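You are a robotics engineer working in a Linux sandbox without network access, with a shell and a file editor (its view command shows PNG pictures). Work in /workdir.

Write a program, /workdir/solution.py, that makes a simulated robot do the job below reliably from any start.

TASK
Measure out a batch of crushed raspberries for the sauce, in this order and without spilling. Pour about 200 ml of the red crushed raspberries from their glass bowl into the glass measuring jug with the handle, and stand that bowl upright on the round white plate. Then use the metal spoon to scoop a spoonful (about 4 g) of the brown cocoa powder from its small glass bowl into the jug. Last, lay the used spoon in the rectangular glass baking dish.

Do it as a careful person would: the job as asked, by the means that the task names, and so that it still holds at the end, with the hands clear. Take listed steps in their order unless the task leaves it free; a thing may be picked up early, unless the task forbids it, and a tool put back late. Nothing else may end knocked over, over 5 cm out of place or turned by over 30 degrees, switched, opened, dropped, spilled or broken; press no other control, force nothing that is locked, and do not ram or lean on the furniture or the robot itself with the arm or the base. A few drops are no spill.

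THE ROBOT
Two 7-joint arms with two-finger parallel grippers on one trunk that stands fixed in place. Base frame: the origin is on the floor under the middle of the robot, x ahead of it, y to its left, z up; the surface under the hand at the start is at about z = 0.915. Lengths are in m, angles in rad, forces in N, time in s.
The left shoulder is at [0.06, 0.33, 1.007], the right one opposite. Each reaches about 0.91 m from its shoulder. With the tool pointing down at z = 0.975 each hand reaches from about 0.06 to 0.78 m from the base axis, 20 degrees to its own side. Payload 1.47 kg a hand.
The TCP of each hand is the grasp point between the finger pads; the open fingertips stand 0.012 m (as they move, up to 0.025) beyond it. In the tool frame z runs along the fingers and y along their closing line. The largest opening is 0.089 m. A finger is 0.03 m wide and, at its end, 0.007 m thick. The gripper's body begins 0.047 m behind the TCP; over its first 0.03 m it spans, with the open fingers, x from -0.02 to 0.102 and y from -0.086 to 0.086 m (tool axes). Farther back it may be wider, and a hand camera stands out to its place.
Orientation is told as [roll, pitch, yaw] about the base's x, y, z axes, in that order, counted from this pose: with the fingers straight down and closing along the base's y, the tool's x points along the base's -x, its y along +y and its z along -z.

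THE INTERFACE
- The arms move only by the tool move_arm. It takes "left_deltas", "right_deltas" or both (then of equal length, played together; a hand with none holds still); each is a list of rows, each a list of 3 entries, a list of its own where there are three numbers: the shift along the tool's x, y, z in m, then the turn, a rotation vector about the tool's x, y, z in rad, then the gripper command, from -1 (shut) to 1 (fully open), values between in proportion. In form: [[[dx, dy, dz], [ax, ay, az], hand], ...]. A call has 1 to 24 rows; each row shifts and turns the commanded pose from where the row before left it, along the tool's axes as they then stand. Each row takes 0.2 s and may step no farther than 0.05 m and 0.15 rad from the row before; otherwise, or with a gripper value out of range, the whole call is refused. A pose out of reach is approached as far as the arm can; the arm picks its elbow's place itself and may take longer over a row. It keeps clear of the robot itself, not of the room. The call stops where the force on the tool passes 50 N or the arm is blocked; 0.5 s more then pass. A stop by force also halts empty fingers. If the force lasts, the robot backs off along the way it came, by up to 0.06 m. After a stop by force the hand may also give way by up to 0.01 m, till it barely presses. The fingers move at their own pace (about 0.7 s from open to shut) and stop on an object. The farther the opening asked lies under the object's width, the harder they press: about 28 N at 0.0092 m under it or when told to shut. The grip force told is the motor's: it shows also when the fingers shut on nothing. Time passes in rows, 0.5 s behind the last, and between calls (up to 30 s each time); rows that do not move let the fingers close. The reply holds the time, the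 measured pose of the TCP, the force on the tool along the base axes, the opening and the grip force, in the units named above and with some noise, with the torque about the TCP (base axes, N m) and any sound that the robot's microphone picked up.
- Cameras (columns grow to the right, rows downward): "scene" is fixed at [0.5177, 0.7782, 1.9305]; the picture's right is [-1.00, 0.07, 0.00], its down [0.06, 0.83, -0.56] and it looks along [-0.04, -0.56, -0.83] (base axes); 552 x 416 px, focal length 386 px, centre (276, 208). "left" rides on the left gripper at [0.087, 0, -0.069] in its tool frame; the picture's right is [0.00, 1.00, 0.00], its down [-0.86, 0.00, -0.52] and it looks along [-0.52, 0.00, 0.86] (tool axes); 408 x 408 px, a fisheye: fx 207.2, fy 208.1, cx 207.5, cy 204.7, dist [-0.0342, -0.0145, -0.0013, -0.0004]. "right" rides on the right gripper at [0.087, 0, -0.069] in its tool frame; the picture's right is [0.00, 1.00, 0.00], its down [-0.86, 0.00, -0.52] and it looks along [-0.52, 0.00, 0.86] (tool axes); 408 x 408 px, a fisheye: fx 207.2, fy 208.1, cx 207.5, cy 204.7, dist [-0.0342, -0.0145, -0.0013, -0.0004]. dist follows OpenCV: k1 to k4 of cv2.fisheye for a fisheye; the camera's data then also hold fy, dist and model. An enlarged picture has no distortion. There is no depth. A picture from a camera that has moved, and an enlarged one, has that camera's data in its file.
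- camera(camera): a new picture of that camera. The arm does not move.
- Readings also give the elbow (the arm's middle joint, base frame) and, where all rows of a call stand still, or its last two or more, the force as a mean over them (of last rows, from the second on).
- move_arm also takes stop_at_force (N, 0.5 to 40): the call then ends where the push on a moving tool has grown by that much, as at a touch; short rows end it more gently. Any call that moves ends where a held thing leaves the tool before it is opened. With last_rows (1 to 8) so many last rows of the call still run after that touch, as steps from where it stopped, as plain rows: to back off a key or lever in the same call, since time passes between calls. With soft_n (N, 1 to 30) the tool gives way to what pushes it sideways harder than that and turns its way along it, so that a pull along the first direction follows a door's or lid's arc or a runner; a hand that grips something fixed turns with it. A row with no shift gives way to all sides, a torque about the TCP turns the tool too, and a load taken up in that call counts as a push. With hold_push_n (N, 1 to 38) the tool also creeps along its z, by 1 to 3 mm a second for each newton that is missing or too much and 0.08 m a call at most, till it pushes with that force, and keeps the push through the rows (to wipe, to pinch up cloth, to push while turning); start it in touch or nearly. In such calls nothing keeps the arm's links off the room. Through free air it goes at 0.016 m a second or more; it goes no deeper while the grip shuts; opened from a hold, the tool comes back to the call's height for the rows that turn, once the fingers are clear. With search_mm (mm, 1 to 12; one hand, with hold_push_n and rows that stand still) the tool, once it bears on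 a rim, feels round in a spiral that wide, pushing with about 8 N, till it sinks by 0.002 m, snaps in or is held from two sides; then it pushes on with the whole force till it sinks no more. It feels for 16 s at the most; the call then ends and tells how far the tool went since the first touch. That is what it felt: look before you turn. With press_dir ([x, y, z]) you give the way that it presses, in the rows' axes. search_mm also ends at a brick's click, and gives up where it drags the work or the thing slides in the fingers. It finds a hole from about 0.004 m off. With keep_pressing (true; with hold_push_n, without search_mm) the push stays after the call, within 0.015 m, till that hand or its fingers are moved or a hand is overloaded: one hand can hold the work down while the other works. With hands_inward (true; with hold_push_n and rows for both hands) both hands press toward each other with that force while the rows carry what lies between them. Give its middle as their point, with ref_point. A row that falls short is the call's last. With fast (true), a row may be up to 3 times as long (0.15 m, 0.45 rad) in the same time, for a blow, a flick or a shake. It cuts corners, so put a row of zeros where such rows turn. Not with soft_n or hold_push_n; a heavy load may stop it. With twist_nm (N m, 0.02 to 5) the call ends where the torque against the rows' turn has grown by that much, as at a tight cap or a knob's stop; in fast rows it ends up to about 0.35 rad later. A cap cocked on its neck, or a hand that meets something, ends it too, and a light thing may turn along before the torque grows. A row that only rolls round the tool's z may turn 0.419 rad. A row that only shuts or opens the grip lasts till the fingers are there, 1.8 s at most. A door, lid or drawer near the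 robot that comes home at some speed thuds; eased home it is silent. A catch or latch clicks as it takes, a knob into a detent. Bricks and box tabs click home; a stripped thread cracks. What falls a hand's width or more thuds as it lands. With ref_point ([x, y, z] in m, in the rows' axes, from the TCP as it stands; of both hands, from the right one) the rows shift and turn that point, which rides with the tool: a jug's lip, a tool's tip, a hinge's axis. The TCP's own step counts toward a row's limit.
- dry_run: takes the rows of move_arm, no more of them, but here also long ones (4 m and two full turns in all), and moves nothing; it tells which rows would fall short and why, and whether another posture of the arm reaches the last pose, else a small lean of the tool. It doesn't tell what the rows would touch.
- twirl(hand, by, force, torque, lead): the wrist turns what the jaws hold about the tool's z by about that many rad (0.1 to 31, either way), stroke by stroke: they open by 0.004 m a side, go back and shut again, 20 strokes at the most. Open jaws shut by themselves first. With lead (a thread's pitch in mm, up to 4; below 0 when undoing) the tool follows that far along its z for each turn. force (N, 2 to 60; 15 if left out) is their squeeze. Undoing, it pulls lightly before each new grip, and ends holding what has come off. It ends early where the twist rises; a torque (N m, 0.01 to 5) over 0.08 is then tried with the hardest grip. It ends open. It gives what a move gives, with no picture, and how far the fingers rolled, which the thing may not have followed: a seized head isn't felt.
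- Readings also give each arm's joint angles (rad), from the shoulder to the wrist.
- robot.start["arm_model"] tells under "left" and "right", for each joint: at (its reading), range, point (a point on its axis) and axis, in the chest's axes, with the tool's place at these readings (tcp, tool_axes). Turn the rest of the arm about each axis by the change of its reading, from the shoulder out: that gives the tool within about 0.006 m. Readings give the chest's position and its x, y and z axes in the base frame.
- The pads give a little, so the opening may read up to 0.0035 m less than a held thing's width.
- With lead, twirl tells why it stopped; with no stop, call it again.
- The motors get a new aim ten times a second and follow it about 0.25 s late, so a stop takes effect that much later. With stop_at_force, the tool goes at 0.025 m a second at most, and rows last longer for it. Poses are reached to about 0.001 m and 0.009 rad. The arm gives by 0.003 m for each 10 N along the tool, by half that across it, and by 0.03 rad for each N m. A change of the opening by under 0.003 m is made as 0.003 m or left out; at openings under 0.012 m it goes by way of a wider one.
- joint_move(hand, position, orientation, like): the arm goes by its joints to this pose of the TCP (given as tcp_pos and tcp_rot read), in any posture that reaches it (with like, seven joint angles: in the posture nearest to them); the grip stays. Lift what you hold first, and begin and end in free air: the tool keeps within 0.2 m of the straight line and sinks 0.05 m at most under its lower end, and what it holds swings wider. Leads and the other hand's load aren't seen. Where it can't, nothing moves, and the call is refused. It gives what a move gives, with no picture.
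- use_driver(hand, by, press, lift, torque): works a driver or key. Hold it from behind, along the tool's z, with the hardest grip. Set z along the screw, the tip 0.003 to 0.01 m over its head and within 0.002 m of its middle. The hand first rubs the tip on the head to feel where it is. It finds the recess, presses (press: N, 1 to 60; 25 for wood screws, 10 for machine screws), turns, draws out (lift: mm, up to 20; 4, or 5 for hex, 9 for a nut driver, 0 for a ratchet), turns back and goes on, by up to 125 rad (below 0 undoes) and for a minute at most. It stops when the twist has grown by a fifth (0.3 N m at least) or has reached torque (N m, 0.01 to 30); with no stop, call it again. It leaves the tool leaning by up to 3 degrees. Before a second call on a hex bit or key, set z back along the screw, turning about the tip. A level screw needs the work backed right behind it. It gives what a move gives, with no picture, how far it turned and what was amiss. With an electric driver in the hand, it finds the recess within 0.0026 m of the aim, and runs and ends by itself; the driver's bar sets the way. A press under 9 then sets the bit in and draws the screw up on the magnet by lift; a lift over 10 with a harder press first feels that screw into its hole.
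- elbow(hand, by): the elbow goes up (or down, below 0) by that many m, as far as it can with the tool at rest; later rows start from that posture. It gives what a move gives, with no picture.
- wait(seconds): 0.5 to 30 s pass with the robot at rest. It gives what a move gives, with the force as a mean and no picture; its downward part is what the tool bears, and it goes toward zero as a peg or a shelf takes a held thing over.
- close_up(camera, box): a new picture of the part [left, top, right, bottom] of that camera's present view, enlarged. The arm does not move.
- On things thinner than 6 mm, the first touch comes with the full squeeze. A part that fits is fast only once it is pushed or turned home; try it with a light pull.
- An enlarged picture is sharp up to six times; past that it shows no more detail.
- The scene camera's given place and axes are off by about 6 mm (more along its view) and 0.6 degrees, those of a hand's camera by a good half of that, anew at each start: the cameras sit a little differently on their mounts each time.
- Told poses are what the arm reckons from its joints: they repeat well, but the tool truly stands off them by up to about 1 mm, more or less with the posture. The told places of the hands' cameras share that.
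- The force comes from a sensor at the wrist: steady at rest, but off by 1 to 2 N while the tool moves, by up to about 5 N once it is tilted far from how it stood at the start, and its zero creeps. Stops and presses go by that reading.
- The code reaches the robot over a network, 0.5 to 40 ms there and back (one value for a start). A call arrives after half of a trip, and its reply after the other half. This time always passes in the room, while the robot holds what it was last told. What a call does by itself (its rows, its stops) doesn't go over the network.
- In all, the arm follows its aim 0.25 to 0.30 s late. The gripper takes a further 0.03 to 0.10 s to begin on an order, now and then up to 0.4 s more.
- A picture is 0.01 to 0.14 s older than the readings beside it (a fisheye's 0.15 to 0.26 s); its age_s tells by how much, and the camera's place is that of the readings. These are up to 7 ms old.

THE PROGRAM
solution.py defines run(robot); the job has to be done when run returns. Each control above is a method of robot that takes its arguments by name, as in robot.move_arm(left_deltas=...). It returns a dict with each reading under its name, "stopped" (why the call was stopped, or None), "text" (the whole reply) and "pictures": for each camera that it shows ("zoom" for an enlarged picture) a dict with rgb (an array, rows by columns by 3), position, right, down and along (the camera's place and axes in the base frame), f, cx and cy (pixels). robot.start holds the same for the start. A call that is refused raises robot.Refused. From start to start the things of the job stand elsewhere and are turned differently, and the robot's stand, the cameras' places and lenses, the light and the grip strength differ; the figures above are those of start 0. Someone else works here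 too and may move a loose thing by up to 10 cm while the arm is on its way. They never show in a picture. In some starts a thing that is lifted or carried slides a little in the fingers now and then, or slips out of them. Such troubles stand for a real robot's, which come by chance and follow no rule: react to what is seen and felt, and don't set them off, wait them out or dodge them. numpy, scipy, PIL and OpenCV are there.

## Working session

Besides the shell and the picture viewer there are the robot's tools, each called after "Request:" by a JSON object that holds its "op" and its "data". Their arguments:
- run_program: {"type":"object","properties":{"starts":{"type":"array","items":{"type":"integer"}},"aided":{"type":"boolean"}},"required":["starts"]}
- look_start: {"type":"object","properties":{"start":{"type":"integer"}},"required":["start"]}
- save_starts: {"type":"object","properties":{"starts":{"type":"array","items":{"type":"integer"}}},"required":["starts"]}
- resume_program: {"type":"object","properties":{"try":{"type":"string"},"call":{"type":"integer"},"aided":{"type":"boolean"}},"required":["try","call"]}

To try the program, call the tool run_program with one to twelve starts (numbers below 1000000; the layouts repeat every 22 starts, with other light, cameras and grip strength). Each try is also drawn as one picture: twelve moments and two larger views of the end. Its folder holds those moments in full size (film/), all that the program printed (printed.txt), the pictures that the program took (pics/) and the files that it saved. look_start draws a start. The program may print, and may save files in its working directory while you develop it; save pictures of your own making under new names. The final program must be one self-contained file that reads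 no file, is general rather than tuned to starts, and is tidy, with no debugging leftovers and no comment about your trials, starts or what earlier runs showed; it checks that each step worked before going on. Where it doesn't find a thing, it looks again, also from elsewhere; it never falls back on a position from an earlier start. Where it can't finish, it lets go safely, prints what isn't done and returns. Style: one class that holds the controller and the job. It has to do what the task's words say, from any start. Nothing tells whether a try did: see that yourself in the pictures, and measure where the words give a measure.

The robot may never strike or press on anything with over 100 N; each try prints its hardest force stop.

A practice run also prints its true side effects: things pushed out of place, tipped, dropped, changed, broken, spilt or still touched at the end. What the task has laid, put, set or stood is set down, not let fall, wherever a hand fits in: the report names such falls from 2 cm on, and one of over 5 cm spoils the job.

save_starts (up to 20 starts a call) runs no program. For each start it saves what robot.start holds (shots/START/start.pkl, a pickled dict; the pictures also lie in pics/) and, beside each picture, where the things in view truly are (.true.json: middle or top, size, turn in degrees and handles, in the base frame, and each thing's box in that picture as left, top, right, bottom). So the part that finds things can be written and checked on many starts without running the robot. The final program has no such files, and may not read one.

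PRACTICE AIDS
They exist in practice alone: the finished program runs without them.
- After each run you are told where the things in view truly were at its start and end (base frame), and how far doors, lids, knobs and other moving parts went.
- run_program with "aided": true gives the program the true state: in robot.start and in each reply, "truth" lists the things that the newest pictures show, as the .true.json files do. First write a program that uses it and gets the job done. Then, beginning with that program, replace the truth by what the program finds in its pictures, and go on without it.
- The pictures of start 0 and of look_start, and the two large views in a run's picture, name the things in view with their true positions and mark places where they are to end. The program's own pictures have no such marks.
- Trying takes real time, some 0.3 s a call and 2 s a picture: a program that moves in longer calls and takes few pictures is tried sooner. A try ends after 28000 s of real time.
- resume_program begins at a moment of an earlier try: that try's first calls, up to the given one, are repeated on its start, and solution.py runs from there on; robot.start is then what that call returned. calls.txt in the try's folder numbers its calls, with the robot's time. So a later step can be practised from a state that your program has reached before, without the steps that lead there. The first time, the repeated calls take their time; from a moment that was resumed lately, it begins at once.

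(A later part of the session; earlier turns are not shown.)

```bash
cd /workdir; cat src/a1_head.py; cat src/d_job.py
```

```text
"""Pour 200 ml of raspberries into the jug, add a spoonful of cocoa, and put bowl and spoon away."""
from collections import namedtuple

import cv2
import numpy as np
from scipy import fft, ndimage
from scipy.spatial.transform import Rotation

HANDS = ("left", "right")
CAMERAS = HANDS + ("scene",)
AHEAD, ACROSS, UP = np.eye(3)
COMPASS = np.radians(np.arange(0, 360, 15))
TOOL_DOWN = np.diag([-1.0, 1.0, -1.0])
COUNTER = 0.915
SIDE_ROOM = 0.92
BATCH, SPOONFUL = 200.0, 4.0

# Postures from which a hand's camera looks across the counter, down on its own side, and farther out.
LOOKOUTS = np.array([[-1.31, -0.39, 0, 1.9, 1.25, 2.19, -1.7], [0.37, -1.11, 0.07, 2.17, -0.65, 1.47, 0.62],
                     [-0.23, -1.11, 0.07, 2.17, -0.65, 1.47, 0.62]])

# Sizes of the round things: radius and height of the rim.
ROUND = {"bowl": (0.0875, 0.079), "jug": (0.076, 0.115), "cocoa": (0.048, 0.051), "plate": (0.099, 0.020)}
DISH_HALF, DISH_FLOOR, DISH_HEIGHT = np.array([0.195, 0.12]), np.array([0.145, 0.095]), 0.052

# Balls (x, y, z, radius in the thing's own frame) that cover the lamp, the bowl and the spoon.
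BALLS = {"lamp": np.array([[0, 0, -0.04, 0.09], [-0.04, 0.02, 0.43, 0.05], [-0.085, 0.08, 0.425, 0.07]]
                          + [[0, 0, z, 0.03] for z in np.arange(0.06, 0.45, 0.045)]),
         "bowl": np.array([[0.06 * np.cos(a), 0.06 * np.sin(a), 0.052, 0.028] for a in COMPASS[::3]]
                          + [[0.035 * np.cos(a), 0.035 * np.sin(a), 0.025, 0.026] for a in COMPASS[::6]]),
         "spoon": np.array([[0.085, 0, 0.002, 0.011], [0.06, 0.009, 0, 0.011], [0.06, -0.009, 0, 0.011],
                            [-0.05, 0, -0.004, 0.006], [-0.09, 0, -0.006, 0.006]])}
NO_BALLS = np.zeros((0, 4))
SPOON_TIP, SPOON_HEAD, HANDLE = np.array([[0.095, 0, 0.003], [0.063, 0, 0.003], [0.989, 0, 0.148]])
# How high the origin of a thing lies over what it rests on, and how high the floors of plate and dish lie.
RESTING = {"spoon": 0.009}
FLOORS = {"plate": 0.006, "dish": 0.007}
# Half the length and width of the patch of counter that a thing leaves bare.
FOOTPRINTS = {"bowl": (0.105, 0.105), "spoon": (0.12, 0.04)}
# For each thing that is picked up: the fingers' opening before the grip, the least and the most that they read
# with a sound grip, and how far back along their approach they hover and take the last look.
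PINCH = {"bowl": (0.03, 0.003, 0.011, 0.075, 0.048), "spoon": (0.025, 0.005, 0.014, 0.07, 0.025)}

# The hand's camera in the tool frame: place, and the picture's right, down and view axes as columns.
LENS = np.array([0.0875, 0.0, -0.0694])
LENS_AXES = np.array([[0.0, -0.8566, -0.516], [1.0, 0.0, 0.0], [0.0, -0.516, 0.8566]])

# Balls (x, y, z, radius in the tool frame) that cover the gripper's body, its camera and the wrist.
HAND_BALLS = np.array([[0, y, -0.067, 0.022] for y in (-0.05, -0.025, 0, 0.025, 0.05)]
                      + [[0, y, -0.11, 0.038] for y in (-0.025, 0.025)]
                      + [[-0.035, 0, -0.115, 0.026], [0.087, 0, -0.076, 0.028], [0.05, 0, -0.11, 0.018],
                         [0, 0, -0.16, 0.045], [0, 0, -0.21, 0.05], [0, 0, -0.26, 0.058]])

# For the vessels: a level, the radius there, how the radius grows with the level, and the ml up to that level.
GAUGES = {"bowl": (0.0313, 0.0733, 0.55, 351), "jug": (0.0325, 0.057, 0.36, 206)}
# The ml of thick puree that stay in the bowl at these tilts (degrees).
TILTS, KEPT = np.array([[22, 30, 36, 40, 44, 47, 52, 55, 58, 65, 75], [720, 494, 364, 296, 240, 205, 157, 133, 113, 76, 40]])
# A heap of cocoa on the spoon weighs this many g times the square of its area in square cm.
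HEAP_WEIGHT = 0.041
# The ways to pour: in which direction, and how far round the rim from the grip.
POURS = np.array([[direction, lip] for lip in np.radians([180, 155, -155, 130, -130]) for direction in COMPASS])

# A choice of ways for a carried thing: its poses (ways x steps), a cost for each way, what the fingers and the
# thing may touch on them, whether the thing has to stay level on its way there, and whether it needs room itself.
Stage = namedtuple("Stage", "ways cost touching level laden", defaults=[True])


def length(v):
    return np.linalg.norm(v, axis=-1)


def unit(v):
    v = np.asarray(v, float)
    return v / np.maximum(length(v), 1e-12)[..., None]


def heading(angle):
    """Level unit vectors at these angles from the base's x."""
    return np.stack([np.cos(angle), np.sin(angle), np.zeros_like(angle, float)], -1)


def bearing(v):
    return np.arctan2(v[..., 1], v[..., 0])


def wrap(angle):
    return (angle + np.pi) % (2 * np.pi) - np.pi


def turn(axis, angle):
    """Rotation matrices about an axis; both may be arrays."""
    vector = unit(axis) * np.asarray(angle, float)[..., None]
    return Rotation.from_rotvec(vector.reshape(-1, 3)).as_matrix().reshape(vector.shape + (3,))


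def turn_vector(matrix):
    return Rotation.from_matrix(matrix.reshape(-1, 3, 3)).as_rotvec().reshape(matrix.shape[:-1])


def pose(place=(0, 0, 0), axes=np.eye(3)):
    """Homogeneous transforms from places and rotation matrices."""
    place = np.asarray(place, float)
    out = np.zeros(np.broadcast_shapes(place.shape[:-1], axes.shape[:-2]) + (4, 4))
    out[..., :3, :3], out[..., :3, 3], out[..., 3, 3] = axes, place, 1
    return out


def spun(axis, angle):
    return pose(axes=turn(axis, angle))


def moved(frame, points):
    """Points given in a frame, expressed in that frame's parent."""
    return np.asarray(points) @ np.swapaxes(frame[..., :3, :3], -1, -2) + (
        frame[..., None, :3, 3] if np.ndim(points) > 1 else frame[..., :3, 3])


def between(a, b, share):
    """The pose that lies this share of the way from a to b."""
    vector = turn_vector(b[..., :3, :3] @ np.swapaxes(a[..., :3, :3], -1, -2))
    return pose(a[..., :3, 3] + share * (b[..., :3, 3] - a[..., :3, 3]),
                turn(vector, share * length(vector)) @ a[..., :3, :3])


def tool_axes(along, closing):
    along = unit(along)
    closing = unit(closing - along * np.sum(closing * along, -1)[..., None])
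    return np.stack([np.cross(closing, along), closing, along], -1)


def project(picture, points):
    """Pixels at which points of the base frame appear."""
    offset = np.asarray(points, float) - picture["position"]
    x, y, z = offset @ picture["right"], offset @ picture["down"], offset @ picture["along"]
    if picture.get("model") == "fisheye":
        radius = np.hypot(x, y) + 1e-12
        angle = np.minimum(np.arctan2(radius, z), 1.4)
        scale = angle * np.polyval([*picture["dist"][::-1], 1], angle ** 2) / radius
    else:
        scale = 1 / np.maximum(z, 1e-4)
    return np.stack([picture["cx"] + picture["f"] * x * scale,
                     picture["cy"] + picture.get("fy", picture["f"]) * y * scale], -1)


def rays(picture, pixels):
    pixels = np.asarray(pixels, float)
    x = (pixels[..., 0] - picture["cx"]) / picture["f"]
    y = (pixels[..., 1] - picture["cy"]) / picture.get("fy", picture["f"])
    z = np.ones_like(x)
    if picture.get("model") == "fisheye":
        bent = np.clip(np.hypot(x, y), 1e-9, 1.2)
        angle = bent
        for _ in range(10):
            angle = bent / np.polyval([*picture["dist"][::-1], 1], angle ** 2)
        z = np.hypot(x, y) / np.tan(angle)
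    return unit(x[..., None] * picture["right"] + y[..., None] * picture["down"] + z[..., None] * picture["along"])


def on_level(picture, pixels, height):
    """Where the rays of these pixels meet a level plane."""
    ray = rays(picture, pixels)
    return picture["position"] + ray * ((height - picture["position"][2]) / np.minimum(ray[..., 2], -1e-3))[..., None]



    # --------------------------------------------------------------- handling

    def check_hold(self):
        """Raise if the fingers have lost their load."""
        if self.held and (self.now[self.hand + "_gripper_width"] < 0.0015 or "left the tool" in (self.now.get("stopped") or "")):
            name = self.held
            self.leave(self.in_hand(), COUNTER)
            self.lost.add(name)
            raise RuntimeError(f"the {name} slipped out of the fingers")

    def slipping(self):
        """Whether the held thing has slid so far that it should be set down and taken anew."""
        shift, turned = (self.grip - self.first_grip)[:3, 3], turn_vector(self.grip[:3, :3] @ self.first_grip[:3, :3].T)
        if self.held == "bowl":
            return self.regrips < 3 and (shift[2] > 0.01 or length(turned) > 0.125)
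        return self.regrips < 6 and not self.load and (abs(shift[0]) > 0.02 or length(turned * [0.6, 1, 1]) > 0.3)

    def move(self, hand, way, **options):
        stopped = self.follow(hand, way, **options)
        self.check_hold()
        if stopped:
            raise RuntimeError(stopped)

    def go(self, hand, posture):
        arrived = self.travel(hand, posture)
        self.check_hold()
        if not arrived:
            raise RuntimeError(f"the {hand} arm found no free way")

    def carry(self, way, **options):
        """Lead the held thing through the poses."""
        self.move(self.hand, np.asarray(way) @ self.grip, **options)

    def leave(self, thing, floor):
        """Note that the held thing now rests below this pose."""
        place = [*thing[:2, 3], floor + RESTING.get(self.held, 0)]
        self.things[self.held], self.held, self.load = pose(place, turn(UP, bearing(thing[:3, 0]))), None, 0.0

    def pick_up(self, name, hand, grip, thing, posture):
        """Take a thing that stands at this pose, unless it turns out to have been moved."""
        opening, least, most, hover, near = PINCH[name]
        self.park(HANDS[hand == "left"])
        self.things[name], self.opening[hand] = thing, opening
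        self.go(hand, posture)

        def over(height):
            return self.things[name] @ pose(height * self.approach(name)) @ grip

        for height in (hover, near):
            self.move(hand, [over(height)], speed=0.08)
            if not self.look(name):
                return self.move(hand, [self.shifted(hand, (hover - height) * UP)])
            if name == "bowl" and not self.fills:
                self.fills = [(volume, 6) for volume in self.contents(name, [hand])]
        if name == "bowl" and not self.fills:
            self.fills = [(volume, 1) for volume in self.contents(name, CAMERAS)]
            if not self.fills:
                raise RuntimeError("the level in the bowl does not show")
        self.move(hand, [over(near)], speed=0.08)
        if name == "bowl":
            self.move(hand, [over(0)], speed=0.025, stop_at_force=6)
        else:
            self.move(hand, [over(0.006)], speed=0.025, stop_at_force=4)
            self.follow(hand, [over(-0.008)], speed=0.01, stop_at_force=3)
        if not least < self.set_fingers(hand, 0.0) < most:
            self.set_fingers(hand, opening)
            raise RuntimeError(f"no sound grip on the {name}")
        lift = self.picking(name, self.things[name][None]).ways[0]
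        thing = self.things.pop(name)
        self.vacated.setdefault(name, thing)
        self.held, self.hand = name, hand
        self.grip = self.first_grip = np.linalg.inv(thing) @ self.tool(hand)
        self.carry([pose(0.006 * UP) @ thing, lift[2]], speed=0.03)
        self.carry(lift[3:], speed=0.08)

    def put_down(self, way):
        """Lower the held thing along the way till it touches, let go and draw back."""
        name, hand, place = self.held, self.hand, way[-1]
        self.carry([*way[:-1], pose(0.012 * UP) @ place], speed=0.06, spin=0.3)
        touched = self.follow(hand, [pose(-0.02 * UP) @ place @ self.grip], speed=0.01, stop_at_force=3)
        self.check_hold()
        if not touched:
            self.carry([way[-2]], speed=0.06)
            raise RuntimeError(f"the {name} met no support")
        self.leave(self.in_hand(), place[2, 3] - RESTING.get(name, 0))
        self.set_fingers(hand, PINCH[name][0])
        self.withdraw(hand, self.things[name][:3, :3] @ self.approach(name))
        self.look(name)
        self.park(hand)

    def withdraw(self, hand, direction):
        """Draw the empty fingers away in about this direction, as far as the arm's reach allows."""
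        self.follow(hand, [self.shifted(hand, 0.05 * direction)], speed=0.06)
        self.follow(hand, [self.shifted(hand, 0.03 * (UP + self.inward(hand)))], speed=0.12)

    def bring(self, target, stage, later=()):
        """Carry the held thing to the start of a stage at the target; gives the index of the way to take."""
        for _ in range(5):
            self.look_in_hand()
            if target and self.slipping():
                raise RuntimeError(f"the {self.held} has slid in the fingers")
            first = stage()
            plan = (self.chain(self.held, self.hand, self.grip, [first, *(step() for step in later)], True)
                    or self.chain(self.held, self.hand, self.grip, [first], True))
            if plan is None:
                self.move(self.hand, [self.shifted(self.hand, 0.012 * (UP + self.inward(self.hand)))], speed=0.06)
                self.raise_elbow(self.hand)
                continue
            _, index, posture = plan
            if first.level:
                for leg in self.transit(self.aim[self.hand], first.ways[index, 0] @ self.grip):
                    self.move(self.hand, leg, speed=0.1, spin=0.4)
                    self.raise_elbow(self.hand)
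            else:
                self.go(self.hand, posture)
            if target is None or self.look(target):
                self.look_in_hand()
                if not (target and self.slipping()):
                    return index
        raise RuntimeError(f"the {self.held} could not be brought to the {target or 'counter'}")

    def set_aside(self, takers):
        resting = self.resting(takers)
        self.put_down(resting.ways[self.bring(None, lambda: resting)])

    def takers(self, name, stages, later):
        """The best grips of each hand for the stages, each with its cost and the stages that it can run through."""
        takers = []
        for hand in HANDS:
            own = []
            for extra, grip in self.grips(name, bool(later)):
                for steps, more in [(stages + later, 0)] + [(stages, 6)] * bool(later):
                    wanted = not own or extra + more < own[0][0] + (7 if later else 1.5)
                    plan = wanted and self.chain(name, hand, grip, steps)
                    if plan:
                        own = sorted(own + [(plan[0] + extra + more, hand, grip, steps)], key=lambda taker: taker[0])
                        break
            takers += own[:3]
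        if not takers:
            raise RuntimeError(f"the place for the {name} is out of reach")
        return sorted(takers, key=lambda taker: taker[0])

    def hold_for(self, name, stages, later=()):
        """Get a thing into a hand that can run through the stages, and if possible through the later ones too.

        Where that hand cannot take it as it lies, or the wrong hand holds it, it is set down in between.
        """
        ready = (self.held and not self.slipping()
                 and self.chain(name, self.hand, self.grip, [stage() for stage in stages], True))
        detour = 3 if name == "spoon" else 20
        for _ in range(7):
            if self.held and ready:
                return
            if not self.held:
                self.look_round()
            takers = self.takers(name, [stage() for stage in stages], [stage() for stage in later])
            if self.held:
                self.regrips, detour = self.regrips + self.slipping(), 20
                self.set_aside(takers)
                continue
            movers = [(takers[0][0] + detour + extra, hand, grip, [])
                      for extra, grip in self.grips(name, name == "bowl") for hand in HANDS]
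            lifting, best = self.lifting(name), (np.inf,)
            for cost, hand, grip, steps in takers + movers:
                plan = cost < best[0] and self.chain(name, hand, grip, [lifting] + steps)
                if plan and cost + 0.5 * plan[0] < best[0]:
                    best = cost + 0.5 * plan[0], bool(steps), hand, grip, lifting.ways[plan[1], 1], plan[2]
            if len(best) == 1:
                raise RuntimeError(f"the {name} is out of reach")
            ready = best[1]
            self.pick_up(name, *best[2:])
        raise RuntimeError(f"the {name} could not be taken")

    # ---------------------------------------------------------------- the job

    def fill(self):
        """The ml that the bowl held at first: the weighted mean of those estimates that agree."""
        volumes, weights = np.transpose(self.fills)
        middle = volumes[np.argmin(np.abs(volumes - volumes[:, None]) @ weights)]
        return np.average(volumes, weights=weights * (np.abs(volumes - middle) < 30))

    def poured(self):
        return self.fill() - self.kept if self.fills else 0.0

    def pour(self):
        """Tilt the bowl as far as its fill calls for, read the level in the jug, and tilt on for the rest."""
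        if self.poured() > BATCH - 10:
            return
        self.hold_for("bowl", [self.pouring], [self.standing])
        direction, lip = POURS[self.bring("jug", self.pouring, [self.standing])]

        def tilt():
            return np.degrees(np.arccos(min(self.in_hand()[2, 2], 1)))

        def tilt_to(goal, spin):
            tilts = np.linspace(tilt(), goal, 2 + int(abs(goal - tilt()) / 6))[1:]
            for part in np.array_split(tilts, 1 + int(np.radians(abs(goal - tilt())) / spin / 2.5)):
                self.carry(self.pouring_pose(direction, lip, part), speed=0.08, spin=spin)

        try:
            tilt_to(np.interp(self.fill() + 120, KEPT[::-1], TILTS[::-1]), 0.3)
            if not self.look("jug"):
                raise RuntimeError("the jug has been moved")
            for _ in range(5):
                wanted = BATCH if self.poured() > 0.5 * BATCH else 0.78 * BATCH
                tilt_to(np.interp(self.fill() - wanted, KEPT[::-1], TILTS[::-1]), 0.1)
                for _ in range(3):
                    self.act("wait", seconds=1.5)
                    self.check_hold()
                self.look_in_hand()
                self.kept = min(self.kept, np.interp(tilt(), TILTS, KEPT))
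                self.fills += [(volume + self.kept, 1) for volume in self.contents("jug", set(CAMERAS) - {self.hand})]
                if self.poured() > BATCH - 10:
                    return
        finally:
            if self.held:
                tilt_to(0, 0.4)
        raise RuntimeError("the jug holds too little")

    def stand_bowl(self):
        if self.held or not self.on_plate():
            self.hold_for("bowl", [self.standing])
            index = self.bring("plate", self.standing)
            self.put_down(self.standing().ways[index])
        if not self.on_plate():
            raise RuntimeError("the bowl is not on the middle of the plate")

    def scoop(self):
        """Dip the spoon; if it comes up with too much or too little, lay that back and dip less deep or deeper."""
        self.hold_for("spoon", [self.scooping, self.tipping], [self.laying])
        index = self.bring("cocoa", self.scooping, [self.tipping, self.laying])
        for attempt in range(5):
            if attempt:
                self.carry(self.scooping().ways[index, -2:0:-1], speed=0.04, spin=0.4)
            self.carry(self.scooping().ways[index, 1:], speed=0.03, spin=0.35)
            self.load = SPOONFUL
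            self.look_in_hand()
            self.load = self.spoonful()
            lacking = SPOONFUL - self.cocoa - self.load
            if abs(lacking) < 0.75 + 0.15 * attempt:
                return
            self.depth = np.clip(self.depth + 0.0016 * lacking, -0.011, 0.005)

    def tip(self):
        """Turn the spoon over in the jug; shake it there if some cocoa stays on."""
        index = self.bring("jug", self.tipping, [self.laying])
        self.load = self.spoonful()
        for shake in (0.0, 0.015, 0.025, 0.035):
            way = self.tipping().ways[index]
            self.carry(way[:-1], speed=0.05, spin=0.5)
            self.carry([pose(shake * UP) @ way[-2], way[-2]] * 4, speed=0.2)
            self.carry([way[-1], way[0]], speed=0.05, spin=0.6)
            self.look_in_hand()
            left = min(self.spoonful(), self.load)
            self.cocoa, self.load = self.cocoa + self.load - left, left
            if left < 0.1:
                break
        self.load = 0.0

    def add_cocoa(self):
        for _ in range(3):
            if not self.load:
                self.scoop()
            if self.load:
                self.tip()
            if self.cocoa > 0.65 * SPOONFUL:
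                return
        raise RuntimeError("the spoon brings up too little cocoa")

    def lay_spoon(self):
        if self.held or not self.in_dish():
            self.hold_for("spoon", [self.laying])
            index = self.bring("dish", self.laying)
            self.put_down(self.laying().ways[index])
        if not self.in_dish():
            raise RuntimeError("the spoon does not lie in the dish")

    def step_back(self):
        """Lift the held thing and draw it toward the shoulder, so that it hides nothing."""
        thing = self.in_hand()
        places = [*thing[:2, 3], COUNTER + 0.24] + 0.2 * heading(COMPASS)
        ways = pose(places, turn(UP, bearing(thing[:3, 0])))[:, None]
        stage = Stage(ways, 10 * length(places - self.shoulder(self.hand)), (), True)
        if self.chain(self.held, self.hand, self.grip, [stage], True):
            self.bring(None, lambda: stage)

    def recover(self):
        """After a mishap: free the empty hands and find what has gone out of sight."""
        self.act("wait", seconds=0.5)
        for hand in HANDS:
            self.aim[hand] = self.tool(hand)
            if not (self.held and hand == self.hand):
                if self.aim[hand][2, 3] < COUNTER + 0.13:
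                    self.set_fingers(hand, 0.03)
                    self.withdraw(hand, UP)
                self.park(hand)
        if self.lost:
            if self.held:
                self.step_back()
            self.seek([name for name in SEARCH if name in self.lost])

    def persist(self, step):
        """Try a step till it has worked; gives the last trouble if it never does."""
        trouble = None
        for _ in range(6):
            try:
                if trouble:
                    self.recover()
                return step()
            except (RuntimeError, ValueError, self.robot.Refused) as error:
                trouble = str(error)
        return trouble

    def let_go(self):
        """Set down whatever is still held, and draw the hands back."""
        if self.held:
            self.set_aside([(0, self.hand, self.grip, [])])
        for hand in HANDS:
            self.park(hand)

    def work(self):
        steps = {"finding the things": self.survey, "pouring the raspberries": self.pour,
                 "standing the bowl on the plate": self.stand_bowl, "adding the cocoa": self.add_cocoa,
                 "laying the spoon in the dish": self.lay_spoon}
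        for number, step in enumerate(steps.values()):
            trouble = self.persist(step)
            if trouble:
                print(f"Stopped: {trouble}. Not done: {', '.join(list(steps)[number:])}.")
                break
        else:
            print(f"Done: the jug holds about {self.poured():.0f} ml of raspberries and {self.cocoa:.1f} g of cocoa.")
        if self.persist(self.let_go) and self.held:
            print(f"The {self.held} could not be set down and is still held.")


def run(robot):
    Cook(robot).work()
```

```bash
cd /workdir; cat src/b_motion.py
```

```text
class Cook:
    """Holds the controller and the job."""

    def __init__(self, robot):
        self.robot = robot
        self.now = dict(robot.start)
        self.chest = np.array(self.now["chest position"])
        self.aim = {hand: self.tool(hand) for hand in HANDS}
        self.opening = {hand: min(self.now[hand + "_gripper_width"], 0.089) for hand in HANDS}
        self.things, self.vacated, self.lost, self.views = {}, {}, set(), []
        self.held = self.hand = self.grip = None
        self.first_grip, self.regrips = None, 0
        self.fills, self.kept = [], np.inf
        self.cocoa, self.load, self.depth = 0.0, 0.0, -0.002
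        self.cameras = {camera: dict(picture) for camera, picture in self.now["pictures"].items()}
        self.lens = {hand: np.linalg.inv(self.tool(hand)) @ camera_pose(self.cameras[hand]) for hand in HANDS}
        self.mount = {camera: np.eye(4) for camera in CAMERAS}
        self.doubt = {"scene": 0.011, "left": 0.005, "right": 0.005}
        self.random = np.random.default_rng(0)
        for hand in HANDS:
            self.calibrate(dict(self.corrected(hand, self.cameras[hand]), opening=None),
                           placed(self.tool(hand), FINGER_EDGES), [0.002, 0.002, 0.003, 0.004, 0.004, 0.004])
            self.opening[hand] = 0.0

    # ---------------------------------------------------------------- readings

    def call(self, control, **arguments):
        reply = getattr(self.robot, control)(**arguments)
        self.now.update(reply)
        return reply

    def act(self, control, **arguments):
        """Call a control that takes time; gives the reason if it stopped early or was broken off."""
        refusal = None
        for _ in range(4):
            try:
                reply = self.call("wait", seconds=0.5) if refusal else self.call(control, **arguments)
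                return refusal or reply["stopped"]
            except self.robot.Refused as error:
                refusal = refusal or str(error)
        raise RuntimeError(refusal)

    def tool(self, hand):
        axes = Rotation.from_euler("xyz", self.now[hand + "_tcp_rot"]).as_matrix() @ TOOL_DOWN
        return pose(self.now[hand + "_tcp_pos"], axes)

    def joints(self, hand):
        return np.array(self.now[hand + "_joint angles"])

    # -------------------------------------------------------------- arm model

    def forward(self, hand, q):
        """Tool poses, joint places and joint axes for rows of joint angles."""
        model = self.robot.start["arm_model"][hand]
        change = np.atleast_2d(q) - model["at"]
        axes, shift = np.tile(np.eye(3), (len(change), 1, 1)), np.tile(self.chest, (len(change), 1))
        places, hinges = np.empty((2, len(change), 7, 3))
        for i, (point, axis) in enumerate(zip(np.array(model["point"]), unit(model["axis"]))):
            places[:, i], hinges[:, i] = axes @ point + shift, axes @ axis
            cross, angle = np.cross(np.eye(3), axis), change[:, i, None, None]
            axes = axes @ (np.eye(3) + np.sin(angle) * cross + (1 - np.cos(angle)) * (cross @ cross))
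            shift = places[:, i] - axes @ point
        return pose(axes @ model["tcp"] + shift, axes @ np.transpose(model["tool_axes"])), places, hinges

    def limits(self, hand):
        return np.transpose(self.robot.start["arm_model"][hand]["range"])

    def solve(self, hand, goals, q, steps, unwind=0.0, rise=0.0):
        """Joint angles near q that reach the goals, found as the arm finds them, and by how much they miss.

        The spare joint can be used to unwind the upper arm or to raise the elbow.
        """
        low, high = self.limits(hand)
        for step in range(steps + 1):
            tool, places, hinges = self.forward(hand, q)
            twist = goals[..., :3, :3] @ np.swapaxes(tool[:, :3, :3], 1, 2)
            sine = (twist[:, [2, 0, 1], [1, 2, 0]] - twist[:, [1, 2, 0], [2, 0, 1]]) / 2
            angle = np.arctan2(length(sine), (np.trace(twist, axis1=1, axis2=2) - 1) / 2)
            error = np.c_[goals[..., :3, 3] - tool[:, :3, 3], 0.3 * unit(sine) * angle[:, None]]
            if step == steps:
                return q, length(error)
            error *= np.minimum(1, 0.12 / (length(error) + 1e-9))[:, None]
            columns = np.concatenate([np.cross(hinges, tool[:, None, :3, 3] - places), 0.3 * hinges], 2)
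            jacobian = np.swapaxes(columns, 1, 2)
            climb = np.cross(hinges, places[:, 3:4] - places)[..., 2] * (np.arange(7) < 3)
            wish = (rise * climb - unwind * q * (np.arange(7) == 2)) * (step < steps - 4)
            rest = error[..., None] - jacobian @ wish[..., None]
            change = columns @ np.linalg.solve(jacobian @ columns + 1e-4 * np.eye(6), rest)
            q = np.clip(q + wish + change[..., 0], low + 0.03, high - 0.03)

    def postures(self, hand, goals):
        """Elbow-up postures for tool poses, and by how much they miss."""
        sign = -1 if hand == "left" else 1
        toward = bearing(goals[:, :3, 3] - 0.2 * goals[:, :3, 2] - self.shoulder(hand))
        q = np.tile([0, -0.1, 0, 1.6, 0, 1.4, 0.0], (len(goals), 1))
        q[:, 0] = sign * toward
        rest = np.swapaxes(self.forward(hand, q)[0][:, :3, :3], 1, 2) @ goals[:, :3, :3]
        q[:, 6] = sign * np.arctan2(rest[:, 1, 0] - rest[:, 0, 1], rest[:, 0, 0] + rest[:, 1, 1])
        return self.solve(hand, goals, q, 24, unwind=0.3)

    def raised(self, hand, q):
        """The postures to which raising the elbow leads, unless it would wind the upper arm farther round."""
        higher = self.solve(hand, self.forward(hand, q)[0], q, 18, rise=4)[0]
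        return np.where(np.abs(higher[:, 2:3]) < np.abs(q[:, 2:3]), higher, q)

    def shoulder(self, hand):
        return self.chest + self.robot.start["arm_model"][hand]["point"][0]

    def balls(self, hand, q, opening=None, load=None):
        """Centres and radii of balls over the arm, the hand, the fingers and what they hold."""
        tool, places, hinges = self.forward(hand, q)
        opening = self.opening[hand] if opening is None else opening
        side, tip = opening / 2 + 0.005, self.fingertip(opening) - 0.008
        fingers = [[x, s * y, z, r] for s in (-1, 1) for x, y, z, r in (
            (-0.008, side, tip, 0.008), (0.008, side, tip, 0.008), (0, side + 0.004, -0.015, 0.014),
            (0, side / 2 + 0.045, -0.05, 0.016))]
        if load is None:
            load = self.carried(self.held, self.grip) if self.held and hand == self.hand else NO_BALLS
        own = np.r_[HAND_BALLS, fingers, load]
        shoulder, elbow, wrist = places[:, 1], places[:, 3], places[:, 5]
        forearm = hinges[:, 4] * np.sum((elbow - wrist) * hinges[:, 4], -1)[:, None]
        links = [(shoulder + elbow) / 2, elbow] + [wrist + share * forearm for share in (0.75, 0.5, 0.25, 0)]
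        radii = np.r_[0.075, 0.085, 0.065, 0.055, 0.055, 0.062, own[:, 3]]
        return np.concatenate([np.stack(links, 1), moved(tool, own[:, :3])], 1), radii

    @staticmethod
    def carried(name, grip):
        """The balls over a thing in the frame of the tool; a grip is the tool's pose in the frame of the thing."""
        return np.c_[moved(np.linalg.inv(grip), BALLS[name][:, :3]), BALLS[name][:, 3]]

    @staticmethod
    def fingertip(opening):
        """How far the fingertips stand beyond the TCP."""
        return np.interp(opening, [0, 0.025, 0.04, 0.089], [0.025, 0.0245, 0.023, 0.012])

    def room(self, centres, skip=()):
        """Distances from points to the nearest thing on the counter."""
        nearest = np.full(centres.shape[:-1], 1.0)
        for name, thing in self.things.items():
            if name in skip or name == "spoon":
                continue
            local = (centres - thing[:3, 3]) @ thing[:3, :3]
            flat = local[..., :2]
            if name == "lamp":
                gaps = length(local[..., None, :] - BALLS[name][:, :3]) - BALLS[name][:, 3]
                nearest = np.minimum(nearest, gaps.min(-1))
                continue
            if name == "dish":
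                outside = length(np.maximum(np.abs(flat) - DISH_HALF, 0))
                sideways, above = np.maximum(outside, (DISH_FLOOR - np.abs(flat)).min(-1)), local[..., 2] - DISH_HEIGHT
            else:
                sideways, above = length(flat) - ROUND[name][0] - 0.003, local[..., 2] - ROUND[name][1]
            if name == "jug":
                for end in (-0.105, 0.064):
                    sideways = np.minimum(sideways, length(flat - [end, 0]) - 0.026)
            nearest = np.minimum(nearest, np.hypot(np.maximum(sideways, 0), np.maximum(above, 0))
                                 + np.minimum(np.maximum(sideways, above), 0))
        return nearest

    def clearance(self, hand, q, touching=(), opening=None, load=None, alone=False):
        """The least gap between the arm and the room; the fingers and their load may touch what is named."""
        centres, radii = self.balls(hand, q, opening, load)
        tips = 6 + len(HAND_BALLS)
        gaps = np.c_[self.room(centres[:, :tips]), self.room(centres[:, tips:], touching)]
        floor = centres[..., 2] - COUNTER
        floor[:, :6] -= [-1, 0.11, 0.11, 0.11, 0.11, 0.09]
        if "counter" in touching:
            floor[:, tips:] = 1
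        gaps = np.minimum(np.minimum(gaps, floor), SIDE_ROOM - np.abs(centres[..., 1])) - radii
        gaps[:, :6] -= 0.015
        other = HANDS[hand == "left"]
        for top, radius in ((self.chest + [-0.03, 0, 1], 0.06), (self.shoulder(hand), 0.075)):
            offset = centres[:, 5:] - top
            offset[..., 2] = np.maximum(offset[..., 2], 0)
            gaps[:, 5:] = np.minimum(gaps[:, 5:], length(offset) - radius - radii[5:])
        own = length(centres[:, 6:, None] - centres[:, None, :4]) - radii[6:, None] - radii[:4]
        least = np.minimum(gaps.min(1), own.min((1, 2)) + 0.01)
        if not alone:
            theirs, their_radii = self.balls(other, self.joints(other))
            apart = length(centres[:, :, None] - theirs[0]) - radii[:, None] - their_radii
            least = np.minimum(least, apart.min((1, 2)) - 0.01)
        return least

    def merit(self, hand, q, miss, **around):
        """How good postures are: positive where they reach their pose, within the joints' range and clear."""
        low, high = self.limits(hand)
        spare = np.minimum(q - low, high - q)
        spare[:, 3] = np.minimum(spare[:, 3], 2 * (q[:, 3] - 0.4))
        worst = np.minimum(self.clearance(hand, q, **around), 0.1 * (spare.min(1) - 0.1))
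        return np.where(miss < 0.002, np.minimum(worst, 0.06), np.minimum(worst, 0) - miss)

    def rehearse(self, hand, q, way, **around):
        """Follow a way (poses, or rows of poses) in thought; gives the last postures and the least merit."""
        q = np.tile(q, (len(way[-1]), 1)) if np.ndim(q) == 1 and np.ndim(way[-1]) == 3 else np.atleast_2d(q)
        least = np.full(len(q), np.inf)
        for goals in way:
            q, miss = self.solve(hand, goals, q, 5)
            least = np.minimum(least, self.merit(hand, q, miss, **around))
        return q, least

    # ----------------------------------------------------------------- moving

    def rows(self, hand, way, speed, spin):
        """Rows for move_arm that lead through the poses at these speeds (m/s, rad/s)."""
        grip = float(np.clip(self.opening[hand] / 0.0445 - 1, -1, 1))
        rows, last = [], self.aim[hand]
        for goal in way:
            count = max(length(goal[:3, 3] - last[:3, 3]) / min(0.2 * speed, 0.048),
                        length(turn_vector(last[:3, :3].T @ goal[:3, :3])) / min(0.2 * spin, 0.145))
            count, first = max(1, int(np.ceil(count - 1e-6))), last
            for i in range(count):
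                following = between(first, goal, (i + 1) / count)
                step = np.linalg.inv(last) @ following
                rows.append(([step[:3, 3].tolist(), turn_vector(step[:3, :3]).tolist(), grip], following))
                last = following
        return rows

    def follow(self, hand, way, speed=0.15, spin=0.6, **options):
        """Move the tool through the poses; gives the reason if the arm stopped early."""
        rows = self.rows(hand, way, speed, spin)
        for first in range(0, len(rows), 24):
            part = rows[first:first + 24]
            stopped = self.act("move_arm", **{hand + "_deltas": [row for row, _ in part]}, **options)
            self.aim[hand] = part[-1][1]
            off = length(self.tool(hand)[:3, 3] - self.aim[hand][:3, 3])
            if stopped or off > 0.012:
                self.aim[hand] = self.tool(hand)
                return stopped or "the arm fell short"
        return None

    def shifted(self, hand, shift):
        return pose(shift) @ self.aim[hand]

    def inward(self, hand):
        """The level direction from the tool to its shoulder."""
        return heading(bearing(self.shoulder(hand) - self.aim[hand][:3, 3]))

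    def set_fingers(self, hand, opening):
        self.opening[hand] = opening
        self.follow(hand, [self.aim[hand]] * 2)
        return self.now[hand + "_gripper_width"]

    def elbow_drop(self, hand, planned, actual):
        elbows = self.forward(hand, np.vstack([planned, actual]))[1][:, 3]
        return float(elbows[0, 2] - elbows[1, 2])

    def raise_elbow(self, hand):
        q = self.joints(hand)[None]
        drop = self.elbow_drop(hand, self.raised(hand, q), q)
        if drop > 0.005:
            self.act("elbow", hand=hand, by=drop + 0.01)

    def legs(self, hand, postures):
        """Cut a way into legs after which the elbow has to be raised again; gives them and the postures taken."""
        legs, taken, q = [[]], [], self.joints(hand)[None]
        for posture, tool in zip(postures, self.forward(hand, postures)[0]):
            q, miss = self.solve(hand, tool[None], q, 3)
            if miss[0] > 0.004:
                return None, None
            legs[-1].append(posture)
            taken.append(q[0])
            if self.elbow_drop(hand, posture, q) > 0.04:
                legs, q = legs + [[]], self.raised(hand, q)
        return [np.array(leg) for leg in legs if leg], np.vstack([taken, self.raised(hand, q)])

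    def free_way(self, hand, goal):
        """Legs of postures that lead the arm through free air to the goal, or None."""
        start = self.joints(hand)
        needed = min(0.02, self.clearance(hand, np.array([start, goal])).min() - 0.004)
        low, high = self.limits(hand)
        for attempt in range(300):
            spread = self.random.normal(size=7) * (0.1 + attempt / 500) * [1, 1, 0, 1, 0.6, 1, 1]
            lifted = spread + np.array([0, -0.3, 0, -0.2, 0, 0.4, 0]) * self.random.uniform(0, 1.5)
            shares = ((0.5,), (0.1, 0.9))[attempt % 2] if attempt else ()
            stops = [start] + [np.clip(start + s * (goal - start) + lifted, low + 0.1, high - 0.1) for s in shares] + [goal]
            postures = np.concatenate([np.linspace(a, b, 2 + int(np.abs(b - a).max() / 0.12))[1:]
                                       for a, b in zip(stops, stops[1:])])
            if self.clearance(hand, postures).min() >= needed:
                legs, taken = self.legs(hand, postures)
                if (legs and self.clearance(hand, taken).min() >= needed - 0.005
                        and (attempt > 60 or abs(taken[-1, 2]) < 1.2)):
                    return legs
        return None

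    def travel(self, hand, goal):
        """Go to a posture along a checked way; tells whether the arm got there."""
        legs = self.free_way(hand, goal)
        for leg in legs or ():
            if self.follow(hand, self.forward(hand, leg)[0], speed=0.24, spin=0.72):
                return False
            self.raise_elbow(hand)
        return legs is not None

    def park(self, hand, station=0):
        """Draw the arm back to a high lookout on its own side."""
        there = np.abs(self.forward(hand, LOOKOUTS[station])[0][0] - self.aim[hand]).max() < 0.02
        return there or self.travel(hand, LOOKOUTS[station])
```

```bash
cd /workdir; cat src/c1_look.py
```

```text
    # ---------------------------------------------------------------- looking

    def corrected(self, camera, picture):
        """A picture with its camera's true place, as far as that is known, and with what blocks its view."""
        frame = camera_pose(picture) @ self.mount[camera]
        arms = [self.balls(hand, self.joints(hand), load=NO_BALLS) for hand in HANDS if hand != camera]
        picture = dict(picture, arms=np.concatenate([np.c_[centres[0], 0.85 * radii] for centres, radii in arms]))
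        if self.held:
            picture["load"] = np.c_[moved(self.in_hand(), BALLS[self.held][:, :3]), BALLS[self.held][:, 3]]
        return dict(picture, position=frame[:3, 3], right=frame[:3, 0], down=frame[:3, 1], along=frame[:3, 2],
                    camera=camera, doubt=self.doubt[camera], opening=self.now.get(camera + "_gripper_width"))

    def picture(self, camera):
        return self.corrected(camera, self.call("camera", camera=camera)["pictures"][camera])

    def enlarged(self, camera, centre, radius, finest=0.0009):
        """The best picture that the camera gives of a ball, with pixels no finer than asked; None if out of view."""
        data = self.cameras[camera]
        if camera in HANDS:
            frame = self.tool(camera) @ self.lens[camera]
            data = dict(data, position=frame[:3, 3], right=frame[:3, 0], down=frame[:3, 1], along=frame[:3, 2])
        size, middle = np.array(data["rgb"].shape[1::-1]), project(data, centre)
        distance = length(centre - data["position"])
        half = data["f"] * radius / distance
        if (np.abs(middle - size / 2) > size / 2 + 0.1 * half).any():
            return None
        low, high = np.maximum(middle - half, 0), np.minimum(middle + half, size)
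        if camera in HANDS and length(np.maximum(size / 2 - low, high - size / 2)) > 225:
            return self.picture(camera)
        box = np.r_[low, high].round().astype(int).tolist()
        picture = self.corrected(camera, self.call("close_up", camera=camera, box=box)["pictures"]["zoom"])
        scale = distance / picture["f"] / finest
        if scale < 1:
            picture["rgb"] = cv2.resize(picture["rgb"], None, fx=scale, fy=scale, interpolation=cv2.INTER_AREA)
            picture.update({key: picture[key] * scale for key in ("f", "fy", "cx", "cy") if key in picture})
        return picture

    def calibrate(self, picture, outline, spread):
        """Find how a camera sits on its mount from edges whose place is known."""
        frame = camera_pose(picture)
        change, _ = fit([dict(picture, doubt=0)],
                        lambda change: placed(frame @ np.linalg.inv(frame @ nudge(change)), outline), spread, blur=0)
        self.mount[picture["camera"]] = self.mount[picture["camera"]] @ nudge(change)

    def elsewhere(self, name, places):
        """Whether the other things leave room for this one at the places."""
        skip = (name, "lamp") + {"bowl": ("plate",), "plate": ("bowl",), "dish": ()}.get(name, ("dish",))
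        return self.room(places * [1, 1, 0] + (COUNTER + 0.01) * UP, skip) > 0.02

    def favour(self, name, centre, bonus):
        """Weights for a search: none where other things stand, and more where this one was."""
        return lambda places: self.elsewhere(name, places) * (1 + bonus * (length(places - centre) < 0.012))

    def examine(self, name, guess, half):
        """Score and pose of a thing within half of a guess, from enlarged pictures."""
        centre, outline = guess[:3, 3], OUTLINES[name]
        radius = length(outline[outline[..., 2] < 0.2][:, :2]).max() + half + 0.02
        pictures = [self.enlarged(camera, centre + SEARCH[name][0] * UP, radius) for camera in CAMERAS]
        pictures = [picture for picture in pictures if picture]
        if not pictures:
            return 0.0, guess
        score, rough = search(name, pictures, centre, half, self.favour(name, centre, 0.2))[0]
        if name == "lamp":
            rough = max(rough @ spun(UP, np.radians(np.arange(0, 360, 8))), key=lambda lamp: sum(
                edges(view, *crossing(view, placed(lamp, outline))).mean() for view in self.views))
        elif name in PLAIN:
            rough[:3, :3] = guess[:3, :3]
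        elif name == "dish" and rough[:3, 0] @ guess[:3, 0] < 0:
            rough = rough @ spun(UP, np.pi)

        def shape(change):
            return placed(rough @ slide(change), outline)

        spread = [0.003, 0.003, 0.06 * (name not in PLAIN)]
        change, scores = fit(pictures, shape, spread)
        near = [picture for picture, seen in zip(pictures, scores)
                if seen > 0.6 * scores.max() and length(picture["position"] - centre) < 0.35]
        if near:
            change, _ = fit(near, shape, spread)
        return score, rough @ slide(change)

    def seek(self, names):
        """Find things anywhere on the counter; where one does not show, look again from elsewhere."""
        self.views, missing = [], list(names)
        for number, stations in enumerate(((1, 1), (0, 0), (0, 1), (1, 0), (2, 2))):
            for hand, station in zip(HANDS, stations):
                if not self.held or hand != self.hand:
                    self.park(hand, station)
                    self.set_fingers(hand, 0.0)
                    self.views.append(self.picture(hand))
            if number == 0:
                continue
            self.views.append(self.picture("scene"))
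            for name in missing[:]:
                centre = np.array([0.5, -0.05, COUNTER + RESTING.get(name, 0)])
                found = search(name, self.views, centre, 0.95 if name == "lamp" else 0.7, self.favour(name, centre, 0), 4)
                examined = sorted([self.examine(name, guess, 0.025) for score, guess in found if score > 0.7 * found[0][0]],
                                  key=lambda pair: -pair[0])
                if examined and examined[0][0] > max([SURE[name]] + [1.3 * score for score, _ in examined[1:]]):
                    self.things[name] = examined[0][1]
                    missing.remove(name)
                    self.lost.discard(name)
            if not missing:
                break
        for hand in HANDS:
            if not self.held or hand != self.hand:
                self.park(hand)
        if set(missing) - {"lamp"}:
            raise RuntimeError("not found: " + ", ".join(missing))

    def survey(self):
        """Find all the things, and how the scene camera sits."""
        self.seek([name for name in SEARCH if name not in self.things])
        rims = np.concatenate([placed(self.things[name], OUTLINES[name]) for name in ROUND])
        centre = rims.mean((0, 1))
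        self.calibrate(self.enlarged("scene", centre, length(rims - centre).max() + 0.03), rims,
                       [0.006, 0.006, 0.009, 0.01, 0.01, 0.01])
        self.doubt["scene"] = 0.004

    def confirm(self, name):
        """Whether a hand's camera, from close by, shows a thing about where it was; if so, refine its pose."""
        old, outline = self.things[name], OUTLINES[name]
        distance, camera = min((length(moved(self.tool(hand), LENS) - old[:3, 3]), hand) for hand in HANDS)
        if distance > 0.35 or name == "dish":
            return False
        picture = self.picture(camera)
        change, _ = fit([picture], lambda change: placed(old @ slide(change), outline),
                        [0.005, 0.005, 0.06 * (name not in PLAIN)], blur=0.001)
        pixels, normals = crossing(picture, placed(old @ slide(change), outline))
        part = PARTS.get(name, np.zeros_like)(outline[:, 0, 0]).astype(int)
        shown = np.bincount(part, sample(np.float32(~hidden(picture)), pixels[None])[0])
        scores = (np.bincount(part, edges(picture, pixels, normals)) / (shown + 1))[shown > 0.35 * np.bincount(part)]
        if len(scores) and scores.min() > 0.6:
            self.things[name] = old @ slide(change)
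            return True
        return False

    def look(self, name):
        """Bring the pose of a thing up to date; tells whether it is still about where it was."""
        if self.confirm(name):
            return True
        old = new = self.things[name]
        for half in (0.12, 0.06, 0.06):
            guess = new
            score, new = self.examine(name, guess, half)
            if name in ROUND and length((new - guess)[:3, 3]) < 0.018:
                new[:3, :3] = guess[:3, :3]
            if apart(name, guess, new) < 0.018:
                break
            self.act("wait", seconds=0.5)
        stayed = apart(name, old, new) < 0.018
        if score < (LIKELY if stayed else SURE[name]):
            self.lost.add(name)
            raise RuntimeError(f"the {name} is out of sight")
        self.things[name] = new
        return stayed

    def look_round(self):
        """Notice things that have been moved."""
        pictures = [self.picture(camera) for camera in CAMERAS]
        self.views += pictures
        for name, thing in list(self.things.items()):
            if name != "lamp" and not (name == "plate" and self.on_plate()):
                centre = thing[:3, 3]
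                _, rough = search(name, pictures, centre, 0.12, self.favour(name, centre, 0.3))[0]
                if length(rough[:3, 3] - centre) > 0.015:
                    score, new = self.examine(name, thing, 0.12)
                    if score > SURE[name]:
                        self.things[name] = new

    def in_hand(self):
        """The pose of the held thing."""
        return self.aim[self.hand] @ np.linalg.inv(self.grip)

    def look_in_hand(self):
        """Bring the grip up to date, since things give, slide and roll in the fingers."""
        tool, outline, empty = self.aim[self.hand], OUTLINES[self.held], not self.load
        if self.held == "bowl":
            picture, guesses = self.picture(self.hand), [(self.grip, [0.001, 0.003, 0.003, 0.06, 0.06, 0], 0.25)]
        else:
            picture = self.enlarged(self.hand, moved(self.in_hand(), [0.055, 0, 0]), 0.06, 0.0004) or self.picture(self.hand)
            outline = outline[(outline[:, 0, 0] > 0) & (outline[:, 0, 0] < (1 if empty else 0.07))]
            guesses = [(self.grip, [0.006, 0.0007, 0.001, 0, 0.1, 0.01], 0.25)]
            for roll in (0, 0.3, -0.3) if empty else ():
                rolled = self.slid(self.first_grip, [0, 0, 0, roll, 0, 0])
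                guesses.append((rolled, [0.008, 0.0007, 0.001, 0.1, 0.1, 0.01], 0.58))
        picture, best = dict(picture, load=NO_BALLS, doubt=0.002), 0.0
        for grip, spread, needed in guesses:
            change, (score,) = fit([picture], lambda change: placed(tool @ np.linalg.inv(self.slid(grip, change)), outline),
                                   spread, blur=0.0008 if self.held == "bowl" else 0.0005)
            if score > max(needed, best + 0.02):
                self.grip, best = self.slid(grip, change), score

    def slid(self, grip, change):
        """The grip after the held thing has shifted and turned about the pads; for the spoon, x runs along its handle."""
        pads = pose(grip[:3, 3])
        if self.held == "spoon":
            pads = pose(moved(grip, [-0.008, 0, 0.016]), tool_axes(np.cross(HANDLE, grip[:3, 1]), grip[:3, 1]))
        return pads @ np.linalg.inv(pads @ nudge(change)) @ grip

    def contents(self, name, cameras):
        """The ml of raspberries in a standing vessel, by each camera that sees their edge through its mouth."""
        (level, radius, widening, volume), (mouth, height) = GAUGES[name], ROUND[name]
        thing, circle, volumes = self.things[name], strokes(ring(1, 0), step=0.05), []
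        rim = OUTLINES[name][OUTLINES[name][:, 0, 2] > height - 0.004]
        for picture in filter(None, [self.enlarged(camera, moved(thing, 0.06 * UP), 0.12, 0.0005) for camera in cameras]):
            shift, _ = fit([picture], lambda shift: placed(pose([*shift, 0]) @ thing, rim), [0.003, 0.003])
            centre = thing[:3, 3] + [*shift, 0]
            pixels = project(picture, centre + level * UP + radius * circle[:, 0])
            crossings = on_level(picture, pixels, centre[2] + height) - centre
            arc = circle[(length(crossings[:, :2]) < mouth - 0.008) & (sample(np.float32(~hidden(picture)), pixels[None])[0] > 0.5)]
            if len(arc) > 0.12 * len(circle):
                (_, _, more), scores = fit([dict(picture, doubt=0)],
                                           lambda change: centre + level * UP + change + arc * (radius + widening * change[2]),
                                           [0.002, 0.002, 0.008], blur=0.0005, response=red_edges)
                if scores[0] > 0.12:
                    volumes.append(volume + 1e6 * np.pi * more * (radius + widening * more / 2) ** 2)
        return volumes

    def spoonful(self):
        """The g of cocoa on the spoon, from the area of its heap; the heap's mirror image is a deeper brown."""
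        spoon, step = self.in_hand(), 0.0005
        picture = self.enlarged(self.hand, moved(spoon, SPOON_HEAD), 0.055, step)
        offsets = level_grid([0.012, 0], 84, step, 0)
        pixels = project(picture, moved(spoon, SPOON_HEAD + 0.006 * UP + offsets))
        red, _, blue = np.moveaxis(sample(smooth(picture["rgb"].astype(np.float32), 0.7), pixels), 2, 0)
        brown, paleness = sample(tint(picture, "brown"), pixels) > 0.5, blue / (red + 1)
        on_head = length(offsets / [0.024, 0.015, 1]) < 1
        heap = patch(brown & (paleness > 0.24), on_head)
        if heap.any():
            heap = patch(brown & (np.abs(paleness / np.median(paleness[heap]) - 1.05) < 0.27), on_head)
        return HEAP_WEIGHT * (1e4 * step ** 2 * heap.sum()) ** 2

    def on_plate(self):
        return "bowl" in self.things and length((self.things["bowl"] - self.things["plate"])[:2, 3]) < 0.045

    def in_dish(self):
        if "spoon" not in self.things:
            return False
        ends = moved(np.linalg.inv(self.things["dish"]) @ self.things["spoon"], BALLS["spoon"][:, :3])
        return (np.abs(ends[:, :2]) < DISH_FLOOR + 0.015).all()

    def free_spots(self, radius):
        """Places between the things where the counter shows bare for that far round, each with its room to spare."""
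        centre, count = np.mean([self.things[name][:3, 3] for name in ("jug", "cocoa", "plate")], 0), 160
        places = level_grid(centre, count, MAP_STEP, COUNTER)
        among = np.zeros(places.shape[:2], np.uint8)
        feet = np.concatenate([moved(thing, ring(0.045, 0)) for thing in [*self.things.values(), *self.vacated.values()]])
        cv2.fillConvexPoly(among, cv2.convexHull(np.round((feet - centre)[:, :2] / MAP_STEP + count).astype(np.int32)), 1)
        plain = np.max([sample(1 - clutter(view).max(2) - hidden(view).astype(np.float32), project(view, places))
                        for view in self.views], 0)
        for name, thing in self.vacated.items():
            plain[length(moved(np.linalg.inv(thing), places)[..., :2] / FOOTPRINTS[name]) < 1] = 1
        bare = ndimage.distance_transform_edt((smooth(plain, 1) > 0.5) & (self.room(places + 0.01 * UP) > 0.005)) * MAP_STEP
        spare = np.minimum(bare - radius, ndimage.distance_transform_edt(among) * MAP_STEP - 0.02)
        spots = []
        while spare.max() > 0 and len(spots) < 40:
            at = np.unravel_index(spare.argmax(), spare.shape)
            spots.append([*places[at], spare[at]])
            spare[length(places - places[at]) < 0.035] = 0
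        return np.reshape(spots, (-1, 4))
```

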